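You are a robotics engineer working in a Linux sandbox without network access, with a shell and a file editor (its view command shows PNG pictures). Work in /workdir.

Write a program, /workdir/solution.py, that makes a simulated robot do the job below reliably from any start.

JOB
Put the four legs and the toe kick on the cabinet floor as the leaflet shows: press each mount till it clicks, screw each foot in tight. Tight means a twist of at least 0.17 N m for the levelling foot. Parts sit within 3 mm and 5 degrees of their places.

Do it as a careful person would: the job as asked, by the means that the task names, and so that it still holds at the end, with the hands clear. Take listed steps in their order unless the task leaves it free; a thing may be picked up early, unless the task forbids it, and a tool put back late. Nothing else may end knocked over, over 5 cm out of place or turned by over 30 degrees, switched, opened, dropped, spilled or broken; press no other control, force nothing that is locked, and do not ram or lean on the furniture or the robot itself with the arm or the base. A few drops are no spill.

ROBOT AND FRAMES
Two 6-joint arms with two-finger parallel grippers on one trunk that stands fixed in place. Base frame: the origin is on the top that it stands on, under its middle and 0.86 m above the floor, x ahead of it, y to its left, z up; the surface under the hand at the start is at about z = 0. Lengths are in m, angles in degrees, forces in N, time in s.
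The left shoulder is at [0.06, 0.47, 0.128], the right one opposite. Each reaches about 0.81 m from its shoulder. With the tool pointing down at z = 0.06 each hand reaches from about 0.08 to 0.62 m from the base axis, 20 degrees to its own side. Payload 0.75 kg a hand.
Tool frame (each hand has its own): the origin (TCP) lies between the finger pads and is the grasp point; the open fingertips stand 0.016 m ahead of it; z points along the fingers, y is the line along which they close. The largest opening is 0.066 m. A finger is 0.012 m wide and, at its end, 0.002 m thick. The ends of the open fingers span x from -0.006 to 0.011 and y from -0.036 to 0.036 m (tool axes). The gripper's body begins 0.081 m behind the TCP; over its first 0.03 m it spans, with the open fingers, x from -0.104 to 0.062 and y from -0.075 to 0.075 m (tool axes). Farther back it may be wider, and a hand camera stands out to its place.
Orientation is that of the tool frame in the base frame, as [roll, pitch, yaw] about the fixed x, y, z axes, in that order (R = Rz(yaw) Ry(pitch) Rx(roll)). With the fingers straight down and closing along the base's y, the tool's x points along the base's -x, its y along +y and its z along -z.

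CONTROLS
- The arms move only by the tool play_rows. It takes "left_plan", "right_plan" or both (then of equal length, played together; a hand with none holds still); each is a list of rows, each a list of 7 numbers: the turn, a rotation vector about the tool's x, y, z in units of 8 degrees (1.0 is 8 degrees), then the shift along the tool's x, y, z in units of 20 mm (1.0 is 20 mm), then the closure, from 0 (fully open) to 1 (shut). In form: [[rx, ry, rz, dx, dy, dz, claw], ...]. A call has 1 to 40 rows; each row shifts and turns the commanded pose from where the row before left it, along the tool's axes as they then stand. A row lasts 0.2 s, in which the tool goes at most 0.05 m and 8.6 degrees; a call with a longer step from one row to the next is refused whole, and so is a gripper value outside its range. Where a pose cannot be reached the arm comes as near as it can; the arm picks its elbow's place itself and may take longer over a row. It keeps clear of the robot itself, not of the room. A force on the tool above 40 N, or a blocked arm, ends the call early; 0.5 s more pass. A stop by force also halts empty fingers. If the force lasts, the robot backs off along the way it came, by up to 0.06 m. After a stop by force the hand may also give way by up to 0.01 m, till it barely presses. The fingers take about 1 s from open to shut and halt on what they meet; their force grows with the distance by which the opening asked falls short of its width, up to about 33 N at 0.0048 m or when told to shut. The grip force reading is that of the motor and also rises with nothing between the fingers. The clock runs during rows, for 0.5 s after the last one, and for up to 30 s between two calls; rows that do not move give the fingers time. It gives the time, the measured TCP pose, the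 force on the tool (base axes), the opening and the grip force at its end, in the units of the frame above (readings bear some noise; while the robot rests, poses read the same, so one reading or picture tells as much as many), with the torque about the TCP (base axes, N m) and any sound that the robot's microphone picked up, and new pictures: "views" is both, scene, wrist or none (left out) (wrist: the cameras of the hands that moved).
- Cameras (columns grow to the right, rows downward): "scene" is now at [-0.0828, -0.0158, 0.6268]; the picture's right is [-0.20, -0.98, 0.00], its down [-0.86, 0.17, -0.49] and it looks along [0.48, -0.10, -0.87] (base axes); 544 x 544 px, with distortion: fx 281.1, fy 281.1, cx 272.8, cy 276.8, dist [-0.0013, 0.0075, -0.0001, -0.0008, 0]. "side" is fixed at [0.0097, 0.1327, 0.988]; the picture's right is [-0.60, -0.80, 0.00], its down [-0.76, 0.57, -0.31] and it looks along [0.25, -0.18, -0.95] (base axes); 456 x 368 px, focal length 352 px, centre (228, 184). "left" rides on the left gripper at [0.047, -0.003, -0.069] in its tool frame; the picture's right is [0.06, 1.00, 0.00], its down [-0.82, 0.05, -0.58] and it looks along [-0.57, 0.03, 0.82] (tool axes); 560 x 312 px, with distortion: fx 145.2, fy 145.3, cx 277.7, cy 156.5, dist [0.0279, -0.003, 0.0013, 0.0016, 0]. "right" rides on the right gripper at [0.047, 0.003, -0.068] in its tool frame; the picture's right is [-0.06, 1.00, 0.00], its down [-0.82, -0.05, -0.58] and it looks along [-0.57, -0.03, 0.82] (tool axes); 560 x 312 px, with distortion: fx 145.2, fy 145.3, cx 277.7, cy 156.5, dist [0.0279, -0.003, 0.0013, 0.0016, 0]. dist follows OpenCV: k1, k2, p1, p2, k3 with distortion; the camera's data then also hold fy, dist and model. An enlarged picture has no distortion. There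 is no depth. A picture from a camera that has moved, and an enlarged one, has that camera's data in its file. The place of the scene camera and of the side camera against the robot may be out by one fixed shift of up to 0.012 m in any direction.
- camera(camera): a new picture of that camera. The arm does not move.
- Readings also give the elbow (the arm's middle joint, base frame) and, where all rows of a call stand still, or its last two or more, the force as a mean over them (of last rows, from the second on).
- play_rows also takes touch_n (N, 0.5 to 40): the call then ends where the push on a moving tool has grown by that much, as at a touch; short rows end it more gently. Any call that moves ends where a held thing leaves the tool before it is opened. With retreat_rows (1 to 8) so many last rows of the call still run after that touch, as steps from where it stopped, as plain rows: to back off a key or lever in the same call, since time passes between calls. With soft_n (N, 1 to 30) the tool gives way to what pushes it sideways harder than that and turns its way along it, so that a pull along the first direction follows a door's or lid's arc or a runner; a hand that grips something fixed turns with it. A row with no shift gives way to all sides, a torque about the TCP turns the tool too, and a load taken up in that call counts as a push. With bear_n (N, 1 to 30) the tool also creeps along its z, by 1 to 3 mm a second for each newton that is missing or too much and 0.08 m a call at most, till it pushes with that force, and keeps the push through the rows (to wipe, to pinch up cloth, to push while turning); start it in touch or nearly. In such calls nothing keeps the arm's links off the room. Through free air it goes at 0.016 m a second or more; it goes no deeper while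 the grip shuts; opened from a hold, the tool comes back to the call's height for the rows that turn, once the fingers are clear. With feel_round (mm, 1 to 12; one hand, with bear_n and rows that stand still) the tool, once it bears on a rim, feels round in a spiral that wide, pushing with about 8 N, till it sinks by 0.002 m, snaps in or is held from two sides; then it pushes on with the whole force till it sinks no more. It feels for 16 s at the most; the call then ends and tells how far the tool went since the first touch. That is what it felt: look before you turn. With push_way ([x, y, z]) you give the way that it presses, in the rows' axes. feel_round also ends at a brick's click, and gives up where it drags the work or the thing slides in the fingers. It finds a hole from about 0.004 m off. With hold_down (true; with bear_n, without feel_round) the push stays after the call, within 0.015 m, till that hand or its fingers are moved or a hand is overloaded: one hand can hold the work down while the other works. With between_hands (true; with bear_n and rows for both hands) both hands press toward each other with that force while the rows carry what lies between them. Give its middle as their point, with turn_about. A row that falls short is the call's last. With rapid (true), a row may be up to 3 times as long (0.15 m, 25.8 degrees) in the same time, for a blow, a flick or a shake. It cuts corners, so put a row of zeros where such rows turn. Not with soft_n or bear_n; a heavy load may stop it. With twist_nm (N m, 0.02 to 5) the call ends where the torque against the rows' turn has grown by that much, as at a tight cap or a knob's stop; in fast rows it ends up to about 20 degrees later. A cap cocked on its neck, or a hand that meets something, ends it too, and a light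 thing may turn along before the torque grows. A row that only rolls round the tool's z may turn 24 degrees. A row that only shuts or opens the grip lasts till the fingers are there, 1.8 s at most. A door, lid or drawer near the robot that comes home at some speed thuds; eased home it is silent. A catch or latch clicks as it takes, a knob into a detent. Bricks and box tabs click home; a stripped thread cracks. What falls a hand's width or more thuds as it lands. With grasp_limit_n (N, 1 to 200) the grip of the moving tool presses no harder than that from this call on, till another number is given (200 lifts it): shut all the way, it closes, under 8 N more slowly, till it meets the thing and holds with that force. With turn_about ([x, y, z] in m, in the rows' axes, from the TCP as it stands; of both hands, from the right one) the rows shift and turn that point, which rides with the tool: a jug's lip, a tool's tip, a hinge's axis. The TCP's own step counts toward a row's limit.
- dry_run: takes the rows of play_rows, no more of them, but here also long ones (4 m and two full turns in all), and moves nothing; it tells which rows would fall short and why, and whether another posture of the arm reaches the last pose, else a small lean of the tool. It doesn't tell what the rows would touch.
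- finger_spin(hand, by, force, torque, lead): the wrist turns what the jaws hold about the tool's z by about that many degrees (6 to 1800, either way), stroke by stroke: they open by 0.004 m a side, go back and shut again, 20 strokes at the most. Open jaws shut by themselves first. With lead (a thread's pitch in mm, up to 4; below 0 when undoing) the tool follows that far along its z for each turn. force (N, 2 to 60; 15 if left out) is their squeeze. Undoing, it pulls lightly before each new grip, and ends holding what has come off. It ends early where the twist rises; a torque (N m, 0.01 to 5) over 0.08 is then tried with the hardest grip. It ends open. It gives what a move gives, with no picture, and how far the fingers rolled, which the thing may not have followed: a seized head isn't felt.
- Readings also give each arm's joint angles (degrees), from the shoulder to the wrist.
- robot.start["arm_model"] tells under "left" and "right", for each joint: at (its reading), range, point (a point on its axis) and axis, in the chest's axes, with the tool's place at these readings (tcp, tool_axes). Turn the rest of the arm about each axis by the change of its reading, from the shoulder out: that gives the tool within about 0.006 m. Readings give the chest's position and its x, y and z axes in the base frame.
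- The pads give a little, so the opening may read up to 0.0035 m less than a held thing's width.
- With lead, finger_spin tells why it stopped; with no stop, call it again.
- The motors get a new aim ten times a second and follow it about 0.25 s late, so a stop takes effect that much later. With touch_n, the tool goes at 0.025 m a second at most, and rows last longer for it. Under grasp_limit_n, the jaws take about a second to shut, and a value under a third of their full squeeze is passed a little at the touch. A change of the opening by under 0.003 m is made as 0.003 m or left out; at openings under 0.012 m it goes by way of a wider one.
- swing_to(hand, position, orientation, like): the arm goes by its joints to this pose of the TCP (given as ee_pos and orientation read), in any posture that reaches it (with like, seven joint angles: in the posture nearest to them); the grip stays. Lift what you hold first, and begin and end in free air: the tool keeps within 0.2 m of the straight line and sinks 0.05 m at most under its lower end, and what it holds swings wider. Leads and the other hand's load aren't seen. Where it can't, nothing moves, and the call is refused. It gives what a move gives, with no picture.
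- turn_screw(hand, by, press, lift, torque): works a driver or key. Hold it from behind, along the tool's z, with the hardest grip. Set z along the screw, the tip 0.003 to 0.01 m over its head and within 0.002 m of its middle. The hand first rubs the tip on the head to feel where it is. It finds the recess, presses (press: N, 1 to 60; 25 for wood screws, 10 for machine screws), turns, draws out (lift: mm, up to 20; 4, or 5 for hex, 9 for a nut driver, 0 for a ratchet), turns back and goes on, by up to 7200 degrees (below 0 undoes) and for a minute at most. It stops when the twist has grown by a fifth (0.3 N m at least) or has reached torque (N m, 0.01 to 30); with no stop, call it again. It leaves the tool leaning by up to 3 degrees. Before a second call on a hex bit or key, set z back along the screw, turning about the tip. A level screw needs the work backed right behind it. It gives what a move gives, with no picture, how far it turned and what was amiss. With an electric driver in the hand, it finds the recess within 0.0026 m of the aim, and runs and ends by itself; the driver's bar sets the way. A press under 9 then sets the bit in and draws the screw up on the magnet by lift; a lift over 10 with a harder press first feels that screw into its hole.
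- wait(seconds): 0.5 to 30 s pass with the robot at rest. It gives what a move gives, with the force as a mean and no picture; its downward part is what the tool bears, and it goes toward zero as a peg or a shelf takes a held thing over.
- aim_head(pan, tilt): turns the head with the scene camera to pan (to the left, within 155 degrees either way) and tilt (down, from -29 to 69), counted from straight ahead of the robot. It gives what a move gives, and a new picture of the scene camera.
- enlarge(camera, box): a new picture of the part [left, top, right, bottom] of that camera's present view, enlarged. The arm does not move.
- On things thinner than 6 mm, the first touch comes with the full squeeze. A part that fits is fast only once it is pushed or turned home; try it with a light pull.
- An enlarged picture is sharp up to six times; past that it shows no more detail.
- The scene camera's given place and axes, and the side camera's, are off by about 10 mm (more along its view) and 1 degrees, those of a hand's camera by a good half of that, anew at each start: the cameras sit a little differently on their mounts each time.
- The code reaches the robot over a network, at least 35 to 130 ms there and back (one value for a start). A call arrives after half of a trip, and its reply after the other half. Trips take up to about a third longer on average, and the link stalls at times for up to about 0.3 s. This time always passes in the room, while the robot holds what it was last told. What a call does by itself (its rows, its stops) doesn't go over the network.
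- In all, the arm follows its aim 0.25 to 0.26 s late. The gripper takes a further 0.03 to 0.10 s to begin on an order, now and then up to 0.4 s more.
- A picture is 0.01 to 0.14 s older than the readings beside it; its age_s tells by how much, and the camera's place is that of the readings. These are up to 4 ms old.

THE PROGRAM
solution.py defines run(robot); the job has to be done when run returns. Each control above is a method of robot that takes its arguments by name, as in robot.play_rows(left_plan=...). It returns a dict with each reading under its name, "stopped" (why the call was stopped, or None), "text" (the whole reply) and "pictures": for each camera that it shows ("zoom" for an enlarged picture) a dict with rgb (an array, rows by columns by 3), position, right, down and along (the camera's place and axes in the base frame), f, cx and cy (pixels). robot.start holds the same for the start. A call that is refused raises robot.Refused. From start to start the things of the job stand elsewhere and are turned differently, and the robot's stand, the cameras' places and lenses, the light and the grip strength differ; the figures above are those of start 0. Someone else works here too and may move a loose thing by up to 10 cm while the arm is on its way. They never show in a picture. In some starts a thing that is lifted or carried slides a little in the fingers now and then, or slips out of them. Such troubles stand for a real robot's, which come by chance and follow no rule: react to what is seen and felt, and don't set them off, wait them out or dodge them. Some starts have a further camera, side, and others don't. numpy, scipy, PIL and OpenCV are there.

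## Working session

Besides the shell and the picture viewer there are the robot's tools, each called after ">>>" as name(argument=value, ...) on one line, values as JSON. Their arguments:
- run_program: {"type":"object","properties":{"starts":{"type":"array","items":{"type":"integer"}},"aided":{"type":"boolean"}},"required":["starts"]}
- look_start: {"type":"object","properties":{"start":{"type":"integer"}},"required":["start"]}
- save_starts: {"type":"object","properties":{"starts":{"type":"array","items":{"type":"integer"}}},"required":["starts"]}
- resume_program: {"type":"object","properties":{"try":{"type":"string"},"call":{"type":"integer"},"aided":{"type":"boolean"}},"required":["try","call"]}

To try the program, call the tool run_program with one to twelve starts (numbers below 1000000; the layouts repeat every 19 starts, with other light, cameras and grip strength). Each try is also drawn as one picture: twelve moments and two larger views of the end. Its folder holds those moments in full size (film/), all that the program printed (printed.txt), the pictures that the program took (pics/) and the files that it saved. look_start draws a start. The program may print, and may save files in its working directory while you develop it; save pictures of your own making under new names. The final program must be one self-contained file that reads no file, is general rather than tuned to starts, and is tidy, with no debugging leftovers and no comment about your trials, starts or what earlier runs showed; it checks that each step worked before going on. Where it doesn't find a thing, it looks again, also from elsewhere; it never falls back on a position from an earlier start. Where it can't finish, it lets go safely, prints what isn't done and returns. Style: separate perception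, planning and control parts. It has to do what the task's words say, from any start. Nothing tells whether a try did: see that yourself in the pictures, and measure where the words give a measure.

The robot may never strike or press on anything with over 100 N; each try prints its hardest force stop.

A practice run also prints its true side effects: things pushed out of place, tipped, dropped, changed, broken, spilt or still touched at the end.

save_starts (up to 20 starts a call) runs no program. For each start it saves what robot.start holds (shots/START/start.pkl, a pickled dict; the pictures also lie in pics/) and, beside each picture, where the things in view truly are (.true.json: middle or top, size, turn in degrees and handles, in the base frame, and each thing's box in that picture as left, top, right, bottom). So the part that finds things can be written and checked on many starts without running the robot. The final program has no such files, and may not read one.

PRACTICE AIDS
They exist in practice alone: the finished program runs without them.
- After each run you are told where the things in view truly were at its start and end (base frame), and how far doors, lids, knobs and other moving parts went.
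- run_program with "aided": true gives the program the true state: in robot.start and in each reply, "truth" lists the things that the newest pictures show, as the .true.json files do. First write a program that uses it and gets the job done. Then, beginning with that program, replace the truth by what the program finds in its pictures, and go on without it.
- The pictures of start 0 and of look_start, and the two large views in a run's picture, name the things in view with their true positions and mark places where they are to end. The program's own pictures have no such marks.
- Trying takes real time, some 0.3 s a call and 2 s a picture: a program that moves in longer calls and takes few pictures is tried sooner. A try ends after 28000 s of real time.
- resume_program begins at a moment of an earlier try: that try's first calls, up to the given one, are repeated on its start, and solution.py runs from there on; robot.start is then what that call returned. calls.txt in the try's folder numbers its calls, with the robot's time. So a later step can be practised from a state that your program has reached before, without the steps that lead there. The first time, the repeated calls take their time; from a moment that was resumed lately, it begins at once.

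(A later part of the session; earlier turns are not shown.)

```bash
cd /workdir && cat src/55_eyes.py src/70_arm.py
```

```text
# ----------------------------------------------------------------------------
# Perception: keeping track of the table
# ----------------------------------------------------------------------------

class Trouble(Exception):
    """A step did not work out."""


Seat = namedtuple('Seat', 'shape hole')


class Table:
    """What is known about the things on the table and in the hands.

    Placed parts are kept in the panel's frame. Doubted ones were missed by the head camera, unseen ones by a
    hand camera. Ghosts are loose things that turned out not to be there."""

    def __init__(self):
        self.panel = self.board = None
        self.loose = []
        self.held = {}
        self.placed = {}
        self.home = set()
        self.doubted = set()
        self.unseen = Counter()
        self.ghosts = []

    @property
    def grounds(self):
        return [self.panel, self.board, Body(ROOM, np.eye(4))]

    @property
    def assembly(self):
        return [self.panel] + [self.part(seat) for seat in self.placed]

    @property
    def everything(self):
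        return self.assembly + self.loose + self.grounds[1:] + [Body(NEIGHBOURS, self.board.pose)]

    def part(self, seat):
        return Body(seat.shape, self.panel.pose @ self.placed[seat])

    def seats(self, shape):
        return [Seat(shape, hole) for hole in range(FITTINGS[shape].count)]

    def supports(self, seat):
        """The seats of the parts that take a part."""
        if seat.shape is KICK:
            return [Seat(TUBE, 0), Seat(TUBE, 1)]
        return [] if seat.shape is MOUNT else [Seat(MOUNT if seat.shape is TUBE else TUBE, seat.hole)]

    def covered(self, seat):
        return any(seat in self.supports(other) for other in self.placed)

    def due(self):
        """The kind of part that is to be fitted next, or None."""
        return next((shape for shape in FITTINGS if not self.home.issuperset(self.seats(shape))), None)

    def mouths(self, seat):
        """The middles of the rims at which a part enters."""
        tops = [apply(self.part(below).pose, below.shape.half * UP) for below in self.supports(seat)]
        return np.array(tops or [apply(self.panel.pose, PANEL.HOLES[seat.hole])])

    def target(self, seat):
        """The pose of a part when it is home."""
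        mouths = apply(inverse(self.panel.pose), self.mouths(seat))
        along = mouths[0] - mouths[-1]
        return self.panel.pose @ frame(rot_z(np.arctan2(along[1], along[0])),
                                       [*mouths.mean(0)[:2], FITTINGS[seat.shape].seat])

    def standing_out(self, seat):
        """How far a placed part is above its home."""
        return self.placed[seat][2, 3] - FITTINGS[seat.shape].seat

    def lean(self, seat):
        """The angle by which a placed part leans."""
        return tilt_of(self.placed[seat])

    def misses(self, body):
        """How often a hand has looked for such a part at this place in vain."""
        return sum(ghost.shape is body.shape and norm(ghost.place - body.place) < 0.03 for ghost in self.ghosts)

    def dismiss(self, body):
        self.loose.remove(body)
        self.ghosts.append(body)
        raise Trouble(f'the {body.shape.name} is not where it seemed to be')

    def review(self, seat, lacking):
        """Has a part that the head camera misses checked again, and forgets one that the hands have missed too."""
        if self.unseen[seat] >= (1 if lacking else 3):
            del self.placed[seat], self.unseen[seat]
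            self.home.discard(seat)
        elif lacking and seat not in self.doubted:
            self.doubted.add(seat)
            self.home.discard(seat)

    def adopt(self, body):
        """Takes a loose part that stands in a free seat as placed; tells whether it does."""
        for seat in self.seats(body.shape):
            if seat not in self.placed and all(below in self.placed for below in self.supports(seat)):
                miss = difference(body.pose, self.target(seat))
                if norm(miss[:2]) < 0.004 and miss[2] < FITTINGS[seat.shape].travel - 0.003 and tilt_of(body.pose) < 8:
                    self.placed[seat] = inverse(self.panel.pose) @ body.pose
                    self.loose.remove(body)
                    return True
        return False


def bore_up(pose, picture):
    """A tube's pose with z toward its bored end, told by how dark the middle of the nearer end is."""
    facing = pose if pose[:3, 2] @ (picture.eye - pose[:3, 3]) > 0 else pose @ FLIP
    inner, outer = (np.median(picture.colours(picture.project(apply(facing, circle(r, TUBE.half, 24)[0]))[None]))
                    for r in (0.005, 0.0125))
    return facing if inner < 0.75 * outer else facing @ FLIP


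class Eyes:
    """Takes pictures and brings the table up to date from them."""

    FINE = (0.003, 0.0015, 0.0008, 0.0005)

    def __init__(self, robot, table):
        self.robot, self.table = robot, table
        self.head = self.head_error = None

    def enlarged(self, camera, box, pose):
        return Picture(self.robot.enlarge(camera=camera, box=[int(x) for x in box])['pictures']['zoom'], pose)

    def mosaic(self, camera, wide):
        """A sharp picture of as much of the work area as the camera sees."""
        area = lattice(np.linspace(0.03, 0.66, 22), np.linspace(-0.5, 0.5, 35), [0, 0.1])
        pixels = wide.project(area[wide.local(area)[:, 2] > 0.5 * norm(area - wide.eye, axis=1)])
        side = wide.size[0] // 4
        low, high = np.maximum(pixels.min(0), 6), np.minimum(pixels.max(0), wide.size - 6)
        us, vs = (np.linspace(a, b - side, int(np.ceil((b - a) / (side - 3)))) for a, b in zip(low, high))
        tiles = [self.enlarged(camera, [u, v, u + side, v + side], wide.pose) for u in us for v in vs]
        return stitch(wide, tiles, 1430 * wide.eye[2])

    def survey(self):
        """Finds the panel, the board and the loose things with the head camera, and checks the placed ones."""
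        table = self.table
        self.head = Picture(self.robot.aim_head(pan=0, tilt=58)['pictures']['scene'])
        picture = self.mosaic('scene', self.head)
        if self.head_error is not None:
            picture.pose = self.head.pose @ self.head_error
        overview = Overview(picture)
        seen = self.panel_in(overview)
        table.panel = Body(PANEL, levelled(seen, PANEL_Z))
        if self.head_error is None:
            picture.pose = table.panel.pose @ inverse(seen) @ self.head.pose
            self.head_error = inverse(self.head.pose) @ picture.pose
        self.head.pose = picture.pose
        if table.board is None:
            rough = guess(overview.flat_thing(BOARD, MAT_Z, rad(np.arange(-30, 31, 2))), [0.02, 0.02, 3e-4], [0.06, 0.06, 3])
            table.board = Body(BOARD, fit_pose(BOARD, rough, [picture], (0.012, 0.006, 0.003, 0.002), [table.panel]).pose)
        for seat in [seat for seat in table.placed if not table.covered(seat)]:
            table.review(seat, overview.lacks(table.part(seat), table.assembly))
        table.loose = Search(overview, table).run(table.loose)

    def panel_in(self, overview):
        """The panel's pose in an overview: where it was last, or else wherever its colours show."""
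        table = self.table
        spread = (0.012, 1.5) if self.head_error is None else ([0.012, 0.012, 3e-4], [0.06, 0.06, 4])
        for anew in (False, True) if table.panel else (True,):
            pose = (overview.flat_thing(PANEL, PANEL_Z, rad(np.arange(0, 360, 3))) if anew
                    else levelled(table.panel.pose, PANEL_Z))
            parts = [Body(seat.shape, pose @ part) for seat, part in table.placed.items()]
            fit = locate(PANEL, [guess(pose, *spread)], [overview.picture], parts, 8,
                         (0.02, 0.012, 0.006, 0.003, 0.0015, 0.001))
            if fit.share > (0.45 if anew else 0.7):
                return fit.pose
        raise Trouble('the cabinet floor is not in sight')

    def survey_from(self, arm):
        """Searches for the missing things with a hand camera."""
        wide = Picture(self.robot.camera(camera=arm.side)['pictures'][arm.side], arm.eye)
        search = Search(Overview(self.mosaic(arm.side, wide)), self.table)
        search.known += self.table.loose
        self.table.loose += search.run([])

    def whole(self, arm):
        return self.enlarged(arm.side, [0, 0, *arm.lens.size], arm.eye)

    def close_up(self, arm, place, radius):
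        """A hand camera's picture of a ball of space."""
        lens = arm.lens
        local = apply(inverse(arm.eye), place)
        half = np.clip(lens.focal * radius * norm(local) / local[2] ** 2, 30, lens.size[1] / 2)
        middle = np.clip(lens.centre + lens.focal * local[:2] / local[2], half, lens.size - half)
        return self.enlarged(arm.side, np.r_[middle - half, middle + half], arm.eye)

    def from_head(self, arm, body):
        """The head camera's picture of a body and the panel, placed so that the panel is where the table has it."""
        panel = self.table.panel
        pixels = self.head.project(np.r_[body.points, apply(panel.pose, [side[0][0] for side in PANEL.sides])])
        half = min(np.ptp(pixels, axis=0).max() / 2 + 5, self.head.size[0] / 2)
        middle = np.clip((pixels.min(0) + pixels.max(0)) / 2, half, self.head.size - half)
        picture = self.enlarged('scene', np.r_[middle - half, middle + half], self.head.pose)
        fit = locate(PANEL, [guess(panel.pose, [0.003, 0.003, 0.001], [0.1, 0.1, 0.6])], [picture], self.in_the_way(arm), 4)
        if fit.share > 0.4:
            picture.pose = panel.pose @ inverse(fit.pose) @ picture.pose
        return picture

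    def views(self, arm, body, margin):
        """Pictures of a body. A hand sees the toe kick only edge-on, so there the head helps."""
        if any(thing.shape is KICK for thing in (body, *self.table.held.values())):
            return [self.whole(arm), self.from_head(arm, body)]
        return [self.close_up(arm, body.place, body.shape.radius + margin)]

    def in_the_way(self, arm, but=None):
        """All that may hide something while this arm is at work."""
        bodies = self.table.assembly[1:] + self.table.loose + [Body(gripper(arm.gap), arm.pose)]
        if arm.side in self.table.held:
            bodies.append(self.table.held[arm.side].moved(arm.pose))
        return [body for body in bodies if but is None or not body.same(but)]

    def panel_pictures(self, arm):
        width, height = arm.lens.size
        return [self.whole(arm), self.enlarged(arm.side, [0.23 * width, 0, 0.77 * width, 0.535 * height], arm.eye)]

    def calibrate(self, arm, looks):
        """Fits an arm's model to pairs of joints and pictures of the panel; tells whether they agree."""
        model, panel = arm.model, self.table.panel.pose
        for spread, first in ((0.015, 0), (0.005, 2), (0.002, 3)):
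            sightings = []
            for joints, pictures in looks:
                hand = model.pose(joints)
                for picture in pictures:
                    picture.pose = hand @ model.camera
                fit = locate(PANEL, [guess(panel, spread, 170 * spread)], pictures,
                             [Body(gripper(arm.gap), hand)] + self.table.loose, 20,
                             (0.02, 0.012, 0.006, 0.003, 0.0015, 0.0007)[first:])
                if fit.share > 0.5:
                    sightings.append((joints, panel @ inverse(fit.pose) @ hand @ model.camera))
            misses = model.calibrate(sightings) if sightings else []
        return len(misses) > 4 and np.median(misses) < 0.0015

    def inspect(self, arm, body):
        """Measures a round part whose attitude is in doubt, and its place along the head's line of sight."""
        shape, pictures = body.shape, self.views(arm, body, 0.025)
        sight = unit(body.place - self.head.eye)
        poses = [shifted(body.pose, way * sight) for way in (0, -0.012, 0.012, -0.024, 0.024)]
        poses += [pose @ FLIP for pose in poses if shape is TUBE]
        poses += [frame(turn, body.place + way * sight) for turn in attitudes(shape, 45) for way in (0, 0.018)]
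        fit = hunt(shape, poses, pictures, self.in_the_way(arm, body) + [self.table.board])
        if fit.share < 0.68 or norm(np.cross(fit.pose[:3, 3] - body.place, sight)) > 0.02:
            self.table.dismiss(body)
        body.pose = bore_up(fit.pose, pictures[0]) if shape is TUBE else fit.pose

    def look_at_loose(self, arm, body):
        """Measures a loose thing from close by, as standing upright if it can be."""
        pictures, others = self.views(arm, body, 0.02), self.in_the_way(arm, body) + [self.table.board]
        upright, leaning = guess(uprighted(body.pose), [0.005, 0.005, 0.0012], [0.6, 0.6, 1.5]), guess(body.pose, 0.006, 9)
        fits = []
        for prior in [leaning] if tilt_of(body.pose) > 7 else [upright] if body.shape is KICK else [upright, leaning]:
            fits.append(locate(body.shape, [prior], pictures, others, 25))
            if fits[-1].share > 0.72:
                break
        fit = max(fits, key=lambda fit: fit.share)
        if fit.share < (0.45 if body.shape is KICK else 0.62):
            self.table.dismiss(body)
        body.pose = fit.pose

    def look_in_hand(self, arm):
        """Measures how the hand holds its part; tells whether it was made out."""
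        held = self.table.held[arm.side]
        body = held.moved(arm.pose)
        pictures, others = self.views(arm, body, 0.006), self.in_the_way(arm, body)
        turns = np.array([1, 2, 0.7] if held.shape is KICK else [2, 4, 2])
        for scale, reaches, enough in ((1, self.FINE, 0.68), (3.5, (0.005, *self.FINE), 0.55)):
            prior = guess(body.pose, [0.003 * scale, 0.0015, 0.003 * scale], turns * [1, scale, 1], backed(arm.pose, -PAD))
            fit = locate(held.shape, [prior], pictures, others, 20, reaches)
            if fit.share > enough - 0.15 * (held.shape is KICK):
                held.pose = inverse(arm.pose) @ fit.pose
                return True
        return False

    def look_at_panel(self, arm, places=()):
        """Measures the panel as this hand sees it now, most exactly round the given places; tells whether it could."""
        pictures = [self.whole(arm)] + [self.close_up(arm, place, 0.035) for place in places]
        prior = guess(levelled(self.table.panel.pose, PANEL_Z), [0.005, 0.005, 0.002], [0.35, 0.35, 1.2])
        fit = locate(PANEL, [prior], pictures, self.in_the_way(arm), 12, (0.008, 0.004, 0.002, 0.001, 0.0006))
        if fit.share > 0.6:
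            self.table.panel.pose = fit.pose
        return fit.share > 0.6

    def look_at_placed(self, arm, seat):
        """Measures a part in its seat; tells whether it was found there."""
        table, shape = self.table, seat.shape
        body = table.part(seat)
        pictures, others = self.views(arm, body, 0.008), self.in_the_way(arm, body)
        pose = raised(table.target(seat), table.standing_out(seat))
        turns, base = np.array([1, 1, 0.3]) if shape is KICK else 1.5, frame(None, [*pose[:2, 3], PANEL_Z + 0.012])
        for scale, enough in ((1, 0.66), (2.5, 0.52)):
            prior = guess(pose, [0.0015, 0.0015, 0.001 if seat in table.home else 0.003 * scale], turns * scale, base)
            fit = locate(shape, [prior], pictures, others, 20, self.FINE)
            if fit.share > (0.45 if shape is KICK else enough) and fit.count > 25:
                table.placed[seat] = inverse(table.panel.pose) @ fit.pose
                return True
        return False


# ----------------------------------------------------------------------------
# Control: moving an arm
# ----------------------------------------------------------------------------

DEAD_BAND = rad([0.20, 0.62, 0.55, 0.25, 0.12, 0.32])
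STIFFNESS = np.array([43.0, 265.0, 227.0, 10.0, 37.0, 10.4])


class Arm:
    """Moves one arm along joint paths and makes up for the friction in its joints."""

    def __init__(self, robot, side):
        self.robot, self.side = robot, side
        self.model = Kinematics(side)
        self.claw = 0.0
        self.heard = ''
        self.take(robot.start)
        self.forget_aim()
        self.lens = Picture(robot.start['pictures'][side])
        self.model.camera = self.model.given_camera = inverse(self.read_pose) @ self.lens.pose

    def take(self, reply):
        self.reply = reply
        self.heard += str(reply.get('heard', ''))
        turn = Rotation.from_euler('xyz', self.reading('orientation'), degrees=True)
        self.read_pose = frame(turn.as_matrix(), self.reading('ee_pos'))
        sign = SIDES[self.side]
        coarse = rad(self.reading('joint angles'))[[0, 1, 3, 4, 5, 6]] * [sign, 1, 1, sign, 1, sign]
        fine = self.model.read_joints(self.read_pose, coarse[3])
        self.joints = fine if fine is not None and abs(fine - coarse).max() < rad(0.6) else coarse
        return reply

    def reading(self, name):
        return self.reply[f'{self.side}_{name}']

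    @property
    def pose(self):
        return self.model.pose(self.joints)

    @property
    def eye(self):
        return self.pose @ self.model.camera

    @property
    def gap(self):
        return self.reading('finger_gap')

    @property
    def push_force(self):
        """How hard the tool pushes down; below zero it pulls."""
        return self.reading('ft_force')[2]

    @property
    def accuracy(self):
        """How near the tool can be brought to a place: the more the arm is stretched, the less exact it is."""
        return np.interp(norm((self.pose[:3, 3] - self.model.shoulder)[:2]), [0.5, 0.6], [0.001, 0.0025])

    def play(self, rows, **options):
        return self.take(self.robot.play_rows(**{f'{self.side}_plan': rows}, **options))

    def rows(self, aims):
        """Rows that lead the command through the given joint aims."""
        rows, last = [], self.model.read_pose(self.aim)
        for aim in aims:
            pose = self.model.read_pose(aim)
            turn, shift = rotvec(last[:3, :3].T @ pose[:3, :3]), pose[:3, 3] - last[:3, 3]
            count = int(max(1, np.ceil(norm(shift) / 0.048), np.ceil(deg(norm(turn)) / 8.4)))
            for k in range(count):
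                local = (last[:3, :3] @ rot(turn * k / count)).T @ shift
                rows.append([float(x) for x in (*deg(turn) / 8 / count, *local / 0.02 / count, self.claw)])
            last = pose
        return rows

    def command(self, aims, **options):
        """Plays joint aims; tells whether they were played to the end."""
        rows = self.rows(aims)
        for first in range(0, len(rows), 40):
            reply = self.play(rows[first:first + 40], **options)
            if reply['stopped'] or any('out of reach' in key for key in reply):
                self.forget_aim()
                return False
        self.aim = aims[-1].copy()
        return True

    def forget_aim(self):
        self.aim, self.heading = self.joints.copy(), np.zeros(6)

    def follow(self, path, **options):
        """Follows a joint path, each joint's aim leading by its dead band."""
        aims, turned_at = [], self.joints.copy()
        lead = self.aim - self.joints - DEAD_BAND * self.heading
        for joints in path:
            travel = joints - turned_at
            moved = (abs(travel) > rad(0.12)) | (travel * self.heading > 0)
            self.heading = np.where(moved, np.sign(travel), self.heading)
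            turned_at = np.where(moved, joints, turned_at)
            aims.append(joints + lead + DEAD_BAND * self.heading)
        return self.command(aims + aims[-1:], **options)

    def sweep(self, goal, bump=0.0):
        """Goes to a posture by an arc of the joints."""
        way = norm(self.model.read_pose(goal)[:3, 3] - self.read_pose[:3, 3]) + 0.7 * bump
        count = int(np.ceil(1.5 * max(way / 0.033, deg(abs(goal - self.joints).max()) / 8, 0.5)))
        arrived = self.follow(arc(self.joints, goal, bump, count + (way > 0.01)))
        if arrived and way > 0.05:
            self.aim = self.joints + DEAD_BAND * self.heading
        return arrived

    def line(self, goal, speed=0.01, **options):
        """Goes straight to a pose, speed metres a row."""
        start = self.pose
        twist = difference(goal, start)
        count = int(np.ceil(max(norm(twist[:3]) / speed, deg(norm(twist[3:])) / 5, 1)))
        path = [self.model.joints(twisted(start, twist * (k + 1) / count)) for k in range(count)]
        if any(joints is None for joints in path):
            return False
        return self.follow(path, **options)

    def settle(self, goal, way, tolerance, tries=5):
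        """Nudges the joints until the tool is at the pose, less exactly along the way; returns the miss."""
        for left in range(tries, -1, -1):
            miss = difference(goal, self.pose)
            shift = miss[:3] - np.clip(miss[:3] @ unit(way), -0.0012, 0.0012) * unit(way)
            askew = deg(norm(miss[3:])) > max(0.9, 900 * tolerance)
            if not left or norm(shift) < tolerance and not askew:
                break
            joints = self.model.joints(goal)
            error = joints - self.joints if askew and joints is not None else self.shift_error(shift)
            heading = np.where(abs(error) > rad(0.03), np.sign(error), 0)
            slack = abs(heading - self.heading) * heading * DEAD_BAND * 0.6
            self.heading = np.where(heading != 0, heading, self.heading)
            aim = self.aim + slack + error * abs(heading)
            if not self.command([aim, aim]):
                break
        return norm(shift)

    def approach(self, goal, way, steps, tolerance):
        """Comes to a pose from the offset way in steps, each correcting the one before; tells whether it got there."""
        for share in np.linspace(1, 0, steps + 1)[1:]:
            pose = shifted(goal, share * way)
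            if not self.line(pose) or norm(pose[:3, 3] - self.pose[:3, 3]) > 0.009:
                return False
        return self.settle(goal, way, tolerance) < 0.002 + 1.3 * tolerance

    def jacobian(self):
        here = self.pose
        return np.column_stack([difference(self.model.pose(self.joints + 1e-4 * step), here) / 1e-4
                                for step in np.eye(6)])

    def shift_error(self, shift):
        """The turns of the three big joints that shift the tool."""
        jacobian = self.jacobian()[:3, :3]
        return np.r_[np.linalg.solve(jacobian.T @ jacobian + 1e-4 * np.eye(3), jacobian.T @ shift), 0, 0, 0]

    def give(self, force):
        """How far each joint's aim has to lie beyond its place for the tool to exert the force."""
        return self.jacobian()[:3].T @ force / STIFFNESS

    def push(self, force):
        aims = [self.aim + self.give(force) * share for share in (0.25, 0.5, 0.75, 1, 1)]
        return self.command(aims)

    def press(self, goal, most, done=lambda: False, pivot=None):
        """Goes straight down toward a pose and pushes harder, up to a force, for as long as it is held up.

        With a pivot, it twists to and fro about the upright through that point when it is held up short of the pose."""
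        rate = np.linalg.lstsq(self.jacobian(), -np.r_[UP, 0, 0, 0], rcond=0.01)[0]
        heading = np.where(abs(rate) > 0.4, np.sign(rate), self.heading)
        lead = self.aim - self.joints + DEAD_BAND * (heading - self.heading)
        self.heading, force, drift, twist, pose = heading, 0.0, np.zeros(3), rad(7), goal
        step = np.clip(most / 7, 2.5, 4)
        while force <= most + 6 and not done():
            miss = pose[:3, 3] - self.pose[:3, 3]
            drift = np.clip(drift + 0.5 * miss * [1, 1, 0], -0.003, 0.003)
            joints = self.model.joints(shifted(pose, drift - (miss[2] + 0.003) * UP))
            if joints is None or miss[2] > 0.004 or norm(miss[:2]) > 0.008:
                break
            if not self.command([joints + lead + self.give(-force * UP)] * 2):
                break
            progress = pose[2, 3] - self.pose[2, 3] - miss[2]
            if progress > 0.0045:
                force = max(0, force - step)
            elif progress < 0.0012:
                if self.push_force > most:
                    break
                force += step
                if pivot is not None and force > 18 and miss[2] < -0.0015:
                    twist = -twist
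                    pose = frame(rot_z(twist), pivot) @ shifted(goal, -pivot)

    def wriggle(self, goal):
        """Sinks to a pose in small circles and turns, so that a close fit finds its way."""
        height, path = self.pose[2, 3] - goal[2, 3], []
        for share in np.linspace(0, 1, 38):
            size, angle = min(1, 8 * share, 8 * (1 - share)), 10 * np.pi * share
            path.append(self.model.joints(twisted(goal, np.array([
                0.0013 * size * np.cos(angle), 0.0013 * size * np.sin(angle), height * (1 - share),
                0, 0, rad(0.6) * size * np.sin(0.6 * angle)]))))
        if all(joints is not None for joints in path):
            self.follow(path)

    def relax(self):
        """Takes the load off the tool."""
        self.command([(self.aim + self.joints) / 2, self.joints])
        self.heading = np.zeros(6)

    def roll(self, angle, step=23.0, **options):
        """Turns the wrist by an angle in degrees; tells whether it got to the end."""
        count = int(np.ceil(abs(angle) / step + 1e-6))
        rows = [[0, 0, float(angle / count / 8), 0, 0, 0, self.claw]] * count + [[0, 0, 0, 0, 0, 0, self.claw]]
        if self.play(rows, **options)['stopped']:
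            self.forget_aim()
            return False
        self.aim[5] += rad(angle)
        self.heading[5] = np.sign(angle)
        return True

    def set_opening(self, opening):
        """Sets the opening that the fingers take during the next move."""
        self.claw = float(np.clip(1 - opening / FULL_GAP, 0, 1))

    def grip(self, opening):
        self.set_opening(opening)
        if self.play([[0, 0, 0, 0, 0, 0, self.claw]])['stopped']:
            self.forget_aim()

    def holds(self, shape):
        return self.claw == 1 and -0.0055 < self.gap - FITTINGS[shape].width < 0.003
```

```bash
cd /workdir && cat src/60_planning.py
```

```text
# ----------------------------------------------------------------------------
# Planning
# ----------------------------------------------------------------------------

Move = namedtuple('Move', 'cost side pose opening aim', defaults=(np.inf, None, None, None, None))
SPINS = [frame(rot_z(a)) for a in rad(np.arange(0, 360, 15))]
# Angles by which the tool may lean on a part, and the heights at which the pads then touch it.
HOLDS = {MOUNT: ((0, 30, 60, 90), (0.007, 0.0115, 0.0148, 0.016)),
         TUBE: ((0, 170), (0.021, 0.021)),
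         KICK: ((0, 50), (0.026, 0.026)),
         FOOT: ((0, 90, 130, 150), (0.011, 0.01, 0.004, 0.004))}
REGRASP_COST = 3.5
HOLE_REACH, OVERHANG = 0.548, 0.01
# The room round its own shoulder that an arm keeps its hand out of.
PEDESTAL = Ring(0.112, -0.2, 0.06)
HAND_POINTS = hand_points(FULL_GAP)


def cheapest(moves):
    return min(moves, key=lambda move: move.cost, default=Move())


def grasp(shape, lean):
    """The tool's pose on a part; it leans about the line along which the fingers close."""
    across = (KICK.FACE + KICK.BACK) / 2 if shape is KICK else 0
    return backed(frame(rot_y(np.pi + rad(lean)), [0, across, np.interp(abs(lean), *HOLDS[shape])]), PAD)


def grasps(shape):
    """All grasps of a part, each with its cost, the straightest first."""
    most = HOLDS[shape][0][-1]
    for lean in sorted(range(-most, most + 1, 10), key=abs):
        for roll in (SPINS[0], SPINS[12]) if shape is KICK else SPINS[:1]:
            yield min(abs(lean) / 40, 1.5), grasp(shape, lean) @ roll


def spins(shape):
    return SPINS[:1] if shape is KICK else SPINS


def clearance(points, obstacles, enough=0.03):
    """The least distance from each set of points (last but one axis) to the obstacles."""
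    flat = points.reshape(-1, 3)
    room = np.full(len(flat), enough)
    for body in obstacles:
        near = ((flat - body.place) ** 2).sum(1) < (body.shape.radius + enough) ** 2
        if near.any():
            room[near] = np.minimum(room[near], body.distance(flat[near]))
    return room.reshape(points.shape[:-1]).min(-1)


def carried(poses, points):
    """The points as they lie with each of the poses."""
    poses = np.asarray(poses)
    return points @ np.swapaxes(poses[..., :3, :3], -1, -2) + poses[..., None, :3, 3]


def arc(start, goal, bump, count):
    """A joint path that eases in and out, while the shoulder lifts the arm by the bump on the way."""
    share = np.arange(1, count + 1) / count
    path = start + np.outer(share ** 2 * (3 - 2 * share), goal - start)
    path[:, 1] -= bump * np.sin(np.pi * share)
    return path


def pointing_down(place, yaw=0.0):
    return frame(rot_z(yaw) @ rot_y(np.pi), place)


class Planner:
    """Chooses arms, grasps, paths and places from what is known about the table.

    It shuns moves like those that have failed, and with each failure accepts a little less room for the fingers."""

    def __init__(self, table, arms):
        self.table, self.arms = table, arms
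        self.failed = []

    def strain(self, side, pose):
        """How awkward a pose is for an arm; infinite if it cannot take it."""
        joints = self.arms[side].model.joints(pose)
        if joints is None:
            return np.inf
        _, _, elbow, twist, bend, roll = abs(deg(joints))
        if elbow < 25 or twist > 80 or deg(joints[4]) < 14 or bend > 120 or roll > 166:
            return np.inf
        if elbow > 135 and PEDESTAL.distance(apply(pose, HAND_POINTS) - self.arms[side].model.shoulder).min() < 0:
            return np.inf
        return (max(0, 55 - elbow) / 40 + max(0, 30 - bend) / 20 + max(0, roll - 130) / 80 + (twist / 70) ** 2
                + 0.08 * abs(joints - self.arms[side].joints).sum())

    def caution(self, side, pose):
        """A cost for being like the moves that have failed."""
        return sum(np.exp(-(norm(pose[:3, 3] - move.pose[:3, 3]) / 0.05) ** 2)
                   * (0.4 + 1.2 * (move.side == side) * (pose[:3, 1] @ move.pose[:3, 1]) ** 4
                      * np.exp(-(angle_between(pose[:3, 2], move.pose[:3, 2]) / 20) ** 2))
                   for move in self.failed if move.side)

    def reach(self, side, place):
        model = self.arms[side].model
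        return norm((place - model.shoulder - model.shift)[..., :2], axis=-1)

    def best_pose(self, side, poses, width, rise, obstacles, steepest=62):
        """The best of the tool poses at which to grip or let go of a thing of that width.

        The hand has to get there along its fingers, and straight down from the height rise."""
        poses = np.array([pose for pose in poses if tilt_of(pose) > 180 - steepest])
        costs = np.array([self.strain(side, pose) + 0.8 * ((180 - tilt_of(pose)) / 45) ** 2 for pose in poses])
        if not np.isfinite(costs).any():
            return Move()
        poses, costs = poses[np.isfinite(costs)], costs[np.isfinite(costs)]
        ways = [[pose, backed(pose, 0.015), backed(pose, 0.035), raised(pose, rise / 2), raised(pose, rise)]
                for pose in poses]
        costs += [0.5 * max(self.strain(side, way[2]), self.strain(side, way[4])) + self.caution(side, way[0])
                  for way in ways]
        moves = []
        for spare, extra, least in ((0.022, 0, 0.002), (0.011, 0.8, 0.002), (0.007, 3, -0.001 * min(1 + len(self.failed), 4))):
            opening = min(width + spare, FULL_GAP)
            room = clearance(carried(ways, hand_points(opening)), obstacles).min(1)
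            totals = costs + extra + np.where(room < least, np.inf, 3 * (1 - np.minimum(room / 0.016, 1)) ** 2)
            moves.append(Move(totals.min(), side, poses[totals.argmin()], opening))
            if cheapest(moves).cost < costs.min() + (0.8 if not extra else 3):
                break
        return cheapest(moves)

    def seat_for(self, side, held, seats):
        """The best way to put a held part into one of the seats."""
        fitting, obstacles, back = FITTINGS[held.shape], self.table.everything, inverse(held.pose)
        return cheapest(self.best_pose(side, [self.table.target(seat) @ spin @ back for spin in spins(held.shape)],
                                       fitting.width, fitting.travel + 0.014, obstacles, 54)._replace(aim=seat)
                        for seat in seats)

    def stands(self, shape, seats, but=None):
        """Free places to set a part down, from where it can go to one of the seats, or else that are out of the way.

        Each is a cost and the poses in which the part may rest there."""
        table, stands = self.table, []
        things = [body for body in table.assembly[1:] + table.loose if body is not but] + self.panel_track()
        helpers = [side for side in SIDES
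                   if any(self.reach(side, table.mouths(seat).mean(0)) < HOLE_REACH + 0.03 for seat in seats)]
        for ground in table.grounds[0 if seats else 1:2]:
            steps = (np.linspace(-half, half, int(half / 0.0175) * 2 + 1) for half in ground.shape.HALF - 0.04)
            for place in apply(ground.pose, lattice(*steps, [0])):
                reach = min((self.reach(side, place) for side in helpers), default=0)
                for tilt in FITTINGS[shape].rests if reach < 0.54 else ():
                    count = 12 if tilt or shape is KICK else 1
                    poses = [frame(rot_z(yaw_of(ground.pose) + 2 * np.pi * k / count) @ rot_y(rad(tilt)), place)
                             for k in range(count)]
                    poses = np.array([raised(pose, place[2] - apply(pose, shape.points)[:, 2].min()) for pose in poses])
                    points = carried(poses, shape.points[::5])
                    room = clearance(points, things, 0.05)
                    points[..., 2] = np.maximum(points[..., 2], place[2] + 0.008)
                    free = (room > 0.012) & (clearance(points, table.everything[-3:] + [table.panel]) > 0.0075)
                    if free.any():
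                        cost = tilt / 40 + max(0, reach - 0.44) * 10 + (0.05 - room[free].min()) * 30
                        stands.append((cost, poses[free]))
        return sorted(stands, key=lambda stand: stand[0])

    def stand_for(self, side, held, stands):
        """The best way to set a held part down."""
        best, back, tried = Move(), inverse(held.pose), 0
        for cost, rests in stands:
            poses = [rest @ spin @ back for rest in rests for spin in spins(held.shape)[::1 if len(rests) == 1 else 6]]
            if cost > best.cost - 0.5 or tried == 10:
                break
            if self.reach(side, rests[0][:3, 3]) < 0.56 and max(map(tilt_of, poses)) > 125:
                move = self.best_pose(side, poses, FITTINGS[held.shape].width, 0.05, self.table.everything, 55)
                best, tried = cheapest([best, move._replace(cost=move.cost + cost)]), tried + 1
        return best

    def pick(self, bodies, seats):
        """The best grasp of one of the bodies: to fit it at once, or else to set it down and take it anew."""
        shape, best = bodies[0].shape, Move()
        for extra in (0, REGRASP_COST) if seats else (REGRASP_COST,):
            stands = self.stands(shape, seats, bodies[0] if len(bodies) == 1 else None) if 0 < extra < best.cost - 2 else []
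            for cost, hold in grasps(shape) if stands or not extra else ():
                held = Body(shape, inverse(hold))
                for side in SIDES if cost + extra < best.cost - 0.3 else ():
                    move = cheapest(self.best_pose(
                        side, [body.pose @ spin @ hold for spin in spins(shape)],
                        FITTINGS[shape].width, 0.035, [other for other in self.table.everything if other is not body]
                    )._replace(aim=(body, held)) for body in bodies if self.reach(side, body.place) < 0.8)
                    if move.cost + cost + extra < best.cost:
                        then = self.stand_for(side, held, stands) if extra else self.seat_for(side, held, seats)
                        best = cheapest([best, move._replace(cost=move.cost + cost + extra + then.cost)])
        return best

    def put(self, side, seats):
        """The best way to get rid of the part in a hand: aim is its seat, or None where it is set down."""
        held = self.table.held[side]
        move = self.seat_for(side, held, seats)
        if move.cost > REGRASP_COST + 1:
            aside = self.stand_for(side, held, self.stands(held.shape, seats))
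            move = cheapest([move, aside._replace(cost=aside.cost + REGRASP_COST)])
        return move

    def from_above(self, seat, hold, width):
        """The best way to bring the upright tool to a placed part; hold is its pose in the part's frame."""
        body = self.table.part(seat)
        place = apply(body.pose, hold[:3, 3])
        yaws = yaw_of(body.pose) + rad([0, 180] if seat.shape is KICK else np.arange(0, 360, 15))
        others = [other for other in self.table.everything if not other.same(body)]
        return cheapest(self.best_pose(side, [pointing_down(place, yaw) for yaw in yaws], width, 0.02, others)
                        for side in SIDES)

    def stroke(self, seat):
        """The arm to screw a foot in, the wrist's angle at which to begin a stroke, and the stroke's length."""
        body = self.table.part(seat)
        place = body.place + grasp(FOOT, 0)[:3, 3]
        others = [other for other in self.table.everything if not other.same(body)]
        rolls, options = np.arange(-165, 166, 15), []
        for side, arm in self.arms.items():
            joints = self.upright(side, raised(frame(None, place), 0.015)[:3, 3], 0)
            if joints is not None:
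                poses = [shifted(arm.model.pose(np.r_[joints[:5], rad(roll)]), -0.018 * UP) for roll in rolls]
                free = np.r_[0, clearance(carried(poses, HAND_POINTS), others) > 0.004, 0]
                for first, end in np.flatnonzero(np.diff(free)).reshape(-1, 2):
                    options.append((end - first - 20 * self.reach(side, place), side, rolls[first], rolls[end - 1]))
        if not options:
            raise Trouble('no arm can turn the foot')
        _, side, first, last = max(options)
        return side, rad(first), last - first

    def upright(self, side, place, roll):
        """The joints that point the tool down at a place with the wrist at the given roll, or None."""
        model = self.arms[side].model
        joints = model.joints(pointing_down(place, np.arctan2(*(place - model.shoulder)[1::-1])))
        return None if joints is None else np.r_[joints[:5], roll]

    def on_foot(self, side, seat, roll):
        """The tool's pose to turn a foot, with the wrist at the given roll."""
        joints = self.upright(side, self.table.part(seat).place + grasp(FOOT, 0)[:3, 3], roll)
        if joints is None:
            raise Trouble('the foot is out of reach')
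        return self.arms[side].model.pose(joints)

    def firm_way(self, side, seat):
        """The level way, rather toward the panel's middle, in which an arm is stiffest at a seat."""
        place = self.table.part(seat).place
        way = unit((place - self.arms[side].model.shoulder) * [1, 1, 0])
        return way if way @ (self.table.panel.place - place) > 0 else -way

    def way_out(self, side, start, body):
        """A joint path that twists a stuck part to and fro as it rises.

        One that is pinched between the board's rim and a holder is also rolled along the rim."""
        board, others = self.table.board.pose, [other for other in self.table.everything if other is not body]
        x, y, _ = apply(inverse(board), body.place)
        past = min((x - along for along, across, _ in BOARD.HOLDERS if abs(y) > across + 0.017 > 0.25), key=abs, default=0)
        path, angle, step = [], 0, 7
        for share in np.linspace(0, 1, 79):
            place = body.place + 0.03 * min(2 * share, 1) * np.sign(past) * board[:3, 0] + 0.022 * share * UP
            for step in (step, -step, 0):
                pose = frame(rot_z(rad(angle + step)), place) @ shifted(start, -body.place)
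                if abs(angle + step) < 60 and np.isfinite(self.strain(side, pose)) and clearance(
                        apply(raised(pose, 0.008), hand_points(self.arms[side].gap)), others) > 0.002:
                    break
            if not step:
                break
            angle += step
            path.append(self.arms[side].model.joints(pose))
        return path

    def hover(self, side, pose, opening):
        """Where to look from before going on to a pose."""
        for way in (0.08, 0.06, 0.045):
            room = clearance(apply(backed(pose, way), hand_points(opening)), self.table.everything)
            if room > 0.01 and np.isfinite(self.strain(side, backed(pose, way))):
                return backed(pose, way)
        return backed(pose, 0.035)

    def lookout(self, side, pose, seat):
        """A pose near the given one from which the hand camera sees past the held part to the seat's mouth."""
        arm, held = self.arms[side], self.table.held[side]
        if seat.shape is KICK:
            return raised(pose, FITTINGS[KICK].travel + 0.03)
        rim = self.table.mouths(seat) + circle(0.01 if seat.shape is MOUNT else 0.017, 0.001, 12)[0]
        points = np.r_[hand_points(arm.gap), held.points[::4]]
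        level = [unit(way - way[2] * UP) for way in pose[:3, :2].T]
        best = -np.inf, raised(pose, FITTINGS[seat.shape].travel + 0.014)
        for back, aside, up in lattice([0, 0.02, 0.035, 0.05, 0.065], [0, -0.04, 0.04], [0.018, 0.035, 0.06]):
            place = shifted(pose, -back * level[0] + aside * level[1] + (FITTINGS[seat.shape].travel + up) * UP)
            eye = place @ arm.model.camera
            local = apply(inverse(eye), rim)
            seen = ((abs(local[:, :2]) < local[:, 2:] * [1.5, 0.98]).all(1)
                    & ~hidden(rim, eye[:3, 3], [held.moved(place), Body(gripper(arm.gap), place)]
                              + self.table.assembly[1:] + self.table.loose))
            merit = seen.mean() - 3 * norm([back, aside, up])
            if merit > best[0] and np.isfinite(self.strain(side, place)) and clearance(
                    apply(place, points), self.table.everything) > 0.012:
                best = merit, place
        return best[1]

    def end_view(self, body):
        """The best way to look at one end of a round part from above."""
        moves, others = [], [other for other in self.table.everything if other is not body]
        for side, arm in self.arms.items():
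            for end, out, yaw in lattice([1, -1], [0.75, 0.3, -0.1], rad(np.arange(0, 360, 30))):
                way = end * body.axis
                face, sight = body.place + body.shape.half * way, unit(UP + out * unit(way * [1, 1, 0]))
                turn = pointing_down([0, 0, 0], yaw)[:3, :3]
                turn = aligning(turn @ unit(np.array([-0.55, 0, 1])), -sight) @ turn
                pose = frame(turn, face + 0.19 * sight - turn @ arm.model.camera[:3, 3])
                if (way @ sight > 0.45 and tilt_of(pose) > 135 and not hidden(face[None], face + 0.19 * sight, others)
                        and clearance(apply(pose, HAND_POINTS), others) > 0.012):
                    moves.append(Move(self.strain(side, pose) + self.caution(side, pose)
                                      + 2 * abs(way @ sight - 0.85), side, pose))
        return cheapest(moves)

    def bump(self, side, goal):
        """The least lift of the shoulder that keeps the hand and its load clear on the way to a posture."""
        arm = self.arms[side]
        if self.table.panel is None:
            return 0.0
        points = hand_points(max(arm.gap, FULL_GAP * (1 - arm.claw)))
        if side in self.table.held:
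            points = np.r_[points, self.table.held[side].points[::4]]
        share = np.arange(21) / 20
        way = norm(arm.model.pose(goal)[:3, 3] - arm.pose[:3, 3])
        shortfalls = {}
        for bump in (0, 0.04, 0.1, 0.18, 0.28, 0.4):
            poses = [arm.model.pose(joints) for joints in (arm.joints, *arc(arm.joints, goal, bump, 20))]
            room = clearance(carried(poses, points), self.table.everything)
            wanted = np.minimum(room[0] - 0.002 + 0.15 * way * share, room[-1] - 0.002 + 0.15 * way * (1 - share))
            shortfalls[bump] = (np.minimum(wanted, 0.025) - room).max()
            if shortfalls[bump] <= 0:
                break
        return min(shortfalls, key=shortfalls.get)

    def parked(self, side):
        return self.arms[side].model.read_joints(pointing_down([0.24, -0.42 * SIDES[side], 0.28], rad(16) * SIDES[side]))

    def panel_views(self, side):
        """Postures, as different as can be, from which a hand camera sees the panel."""
        model, middle, sign = self.arms[side].model, self.table.panel.place, SIDES[side]
        outward = unit((middle - model.shoulder) * [1, 1, 0])
        for spin, pitch, roll, z in ((0, 0, 0, 0.21), (80, 0, 0, 0.17), (70, 22, -18, 0.17), (0, 32, 0, 0.16),
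                                     (-70, 22, 18, 0.17), (-85, 0, 0, 0.17), (-20, -18, 0, 0.19)):
            turn = (rot_z(np.arctan2(outward[1], outward[0])) @ rot_y(-rad(pitch)) @ rot([rad(roll), 0, 0])
                    @ rot_y(np.pi) @ rot_z(rad(spin * sign)))
            look = turn @ [-0.2, 0, 1]
            place = middle + look / look[2] * (z + 0.069 - PANEL_Z) - turn @ model.camera[:3, 3]
            place = np.array([np.clip(place[0], 0.15, 0.4), place[1], z])
            for nearer in np.arange(0, 0.4, 0.01):
                pose = frame(turn, place - nearer * outward)
                joints = model.joints(pose)
                if joints is not None and joints[2] > rad(35) and clearance(
                        apply(pose, HAND_POINTS), self.table.everything) > 0.022:
                    yield joints
                    break

    def table_views(self, side):
        """Poses from which a hand camera sees its side of the board."""
        for x, y, yaw in ((0.36, 0.16, 180), (0.2, 0.2, 90), (0.3, 0.25, 0)):
            pose = pointing_down([x, -y * SIDES[side], 0.27], rad(yaw + 45) * SIDES[side])
            if np.isfinite(self.strain(side, pose)):
                yield pose

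    def margins(self, holes):
        """By how much each hole is near enough to the board to bear a push, and within an arm's reach."""
        inside = BOARD.HALF - abs(apply(inverse(self.table.board.pose), holes)[..., :2])
        return np.minimum(inside.min(-1) + OVERHANG, HOLE_REACH - np.min([self.reach(side, holes) for side in SIDES], 0))

    def panel_shift(self):
        """A short shift of the panel after which all holes can be worked at, or None if none is needed or will do."""
        table = self.table
        holes = apply(table.panel.pose, PANEL.HOLES)
        margin = self.margins(holes).min()
        if margin > 0.005:
            return None
        spots = lattice(*(np.arange(-half, half, 0.004) for half in BOARD.HALF), [0.006])
        posts = np.concatenate([apply(table.board.pose, spots[BOARD.distance(spots) < 0.001])]
                               + [body.points for body in table.loose if body.shape is KICK])
        posts[:, 2] = PANEL_Z - 0.009
        shifts = lattice(*[np.arange(-0.2, 0.2, 0.002)] * 2, [0])
        margins = self.margins(holes + shifts[:, None]).min(1)
        merits = np.minimum(margins, 0.025) - 0.1 * norm(shifts, axis=1)
        for k in np.argsort(-merits):
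            if margins[k] > max(0, margin + 0.006) and all(
                    table.panel.distance(posts - share * shifts[k]).min() > 0.004 * share for share in (1, 0.7, 0.4)):
                return shifts[k]
        return None

    def panel_track(self):
        """The room that the panel needs to be shifted."""
        shift = self.panel_shift()
        if shift is None:
            return []
        room = Shape('track', [Block.box([*-PANEL.HALF - 0.012, -0.02], [*PANEL.HALF + 0.012, 0.2])])
        return [Body(room, shifted(self.table.panel.pose, shift * share)) for share in (0.4, 0.8, 1.1)]
```

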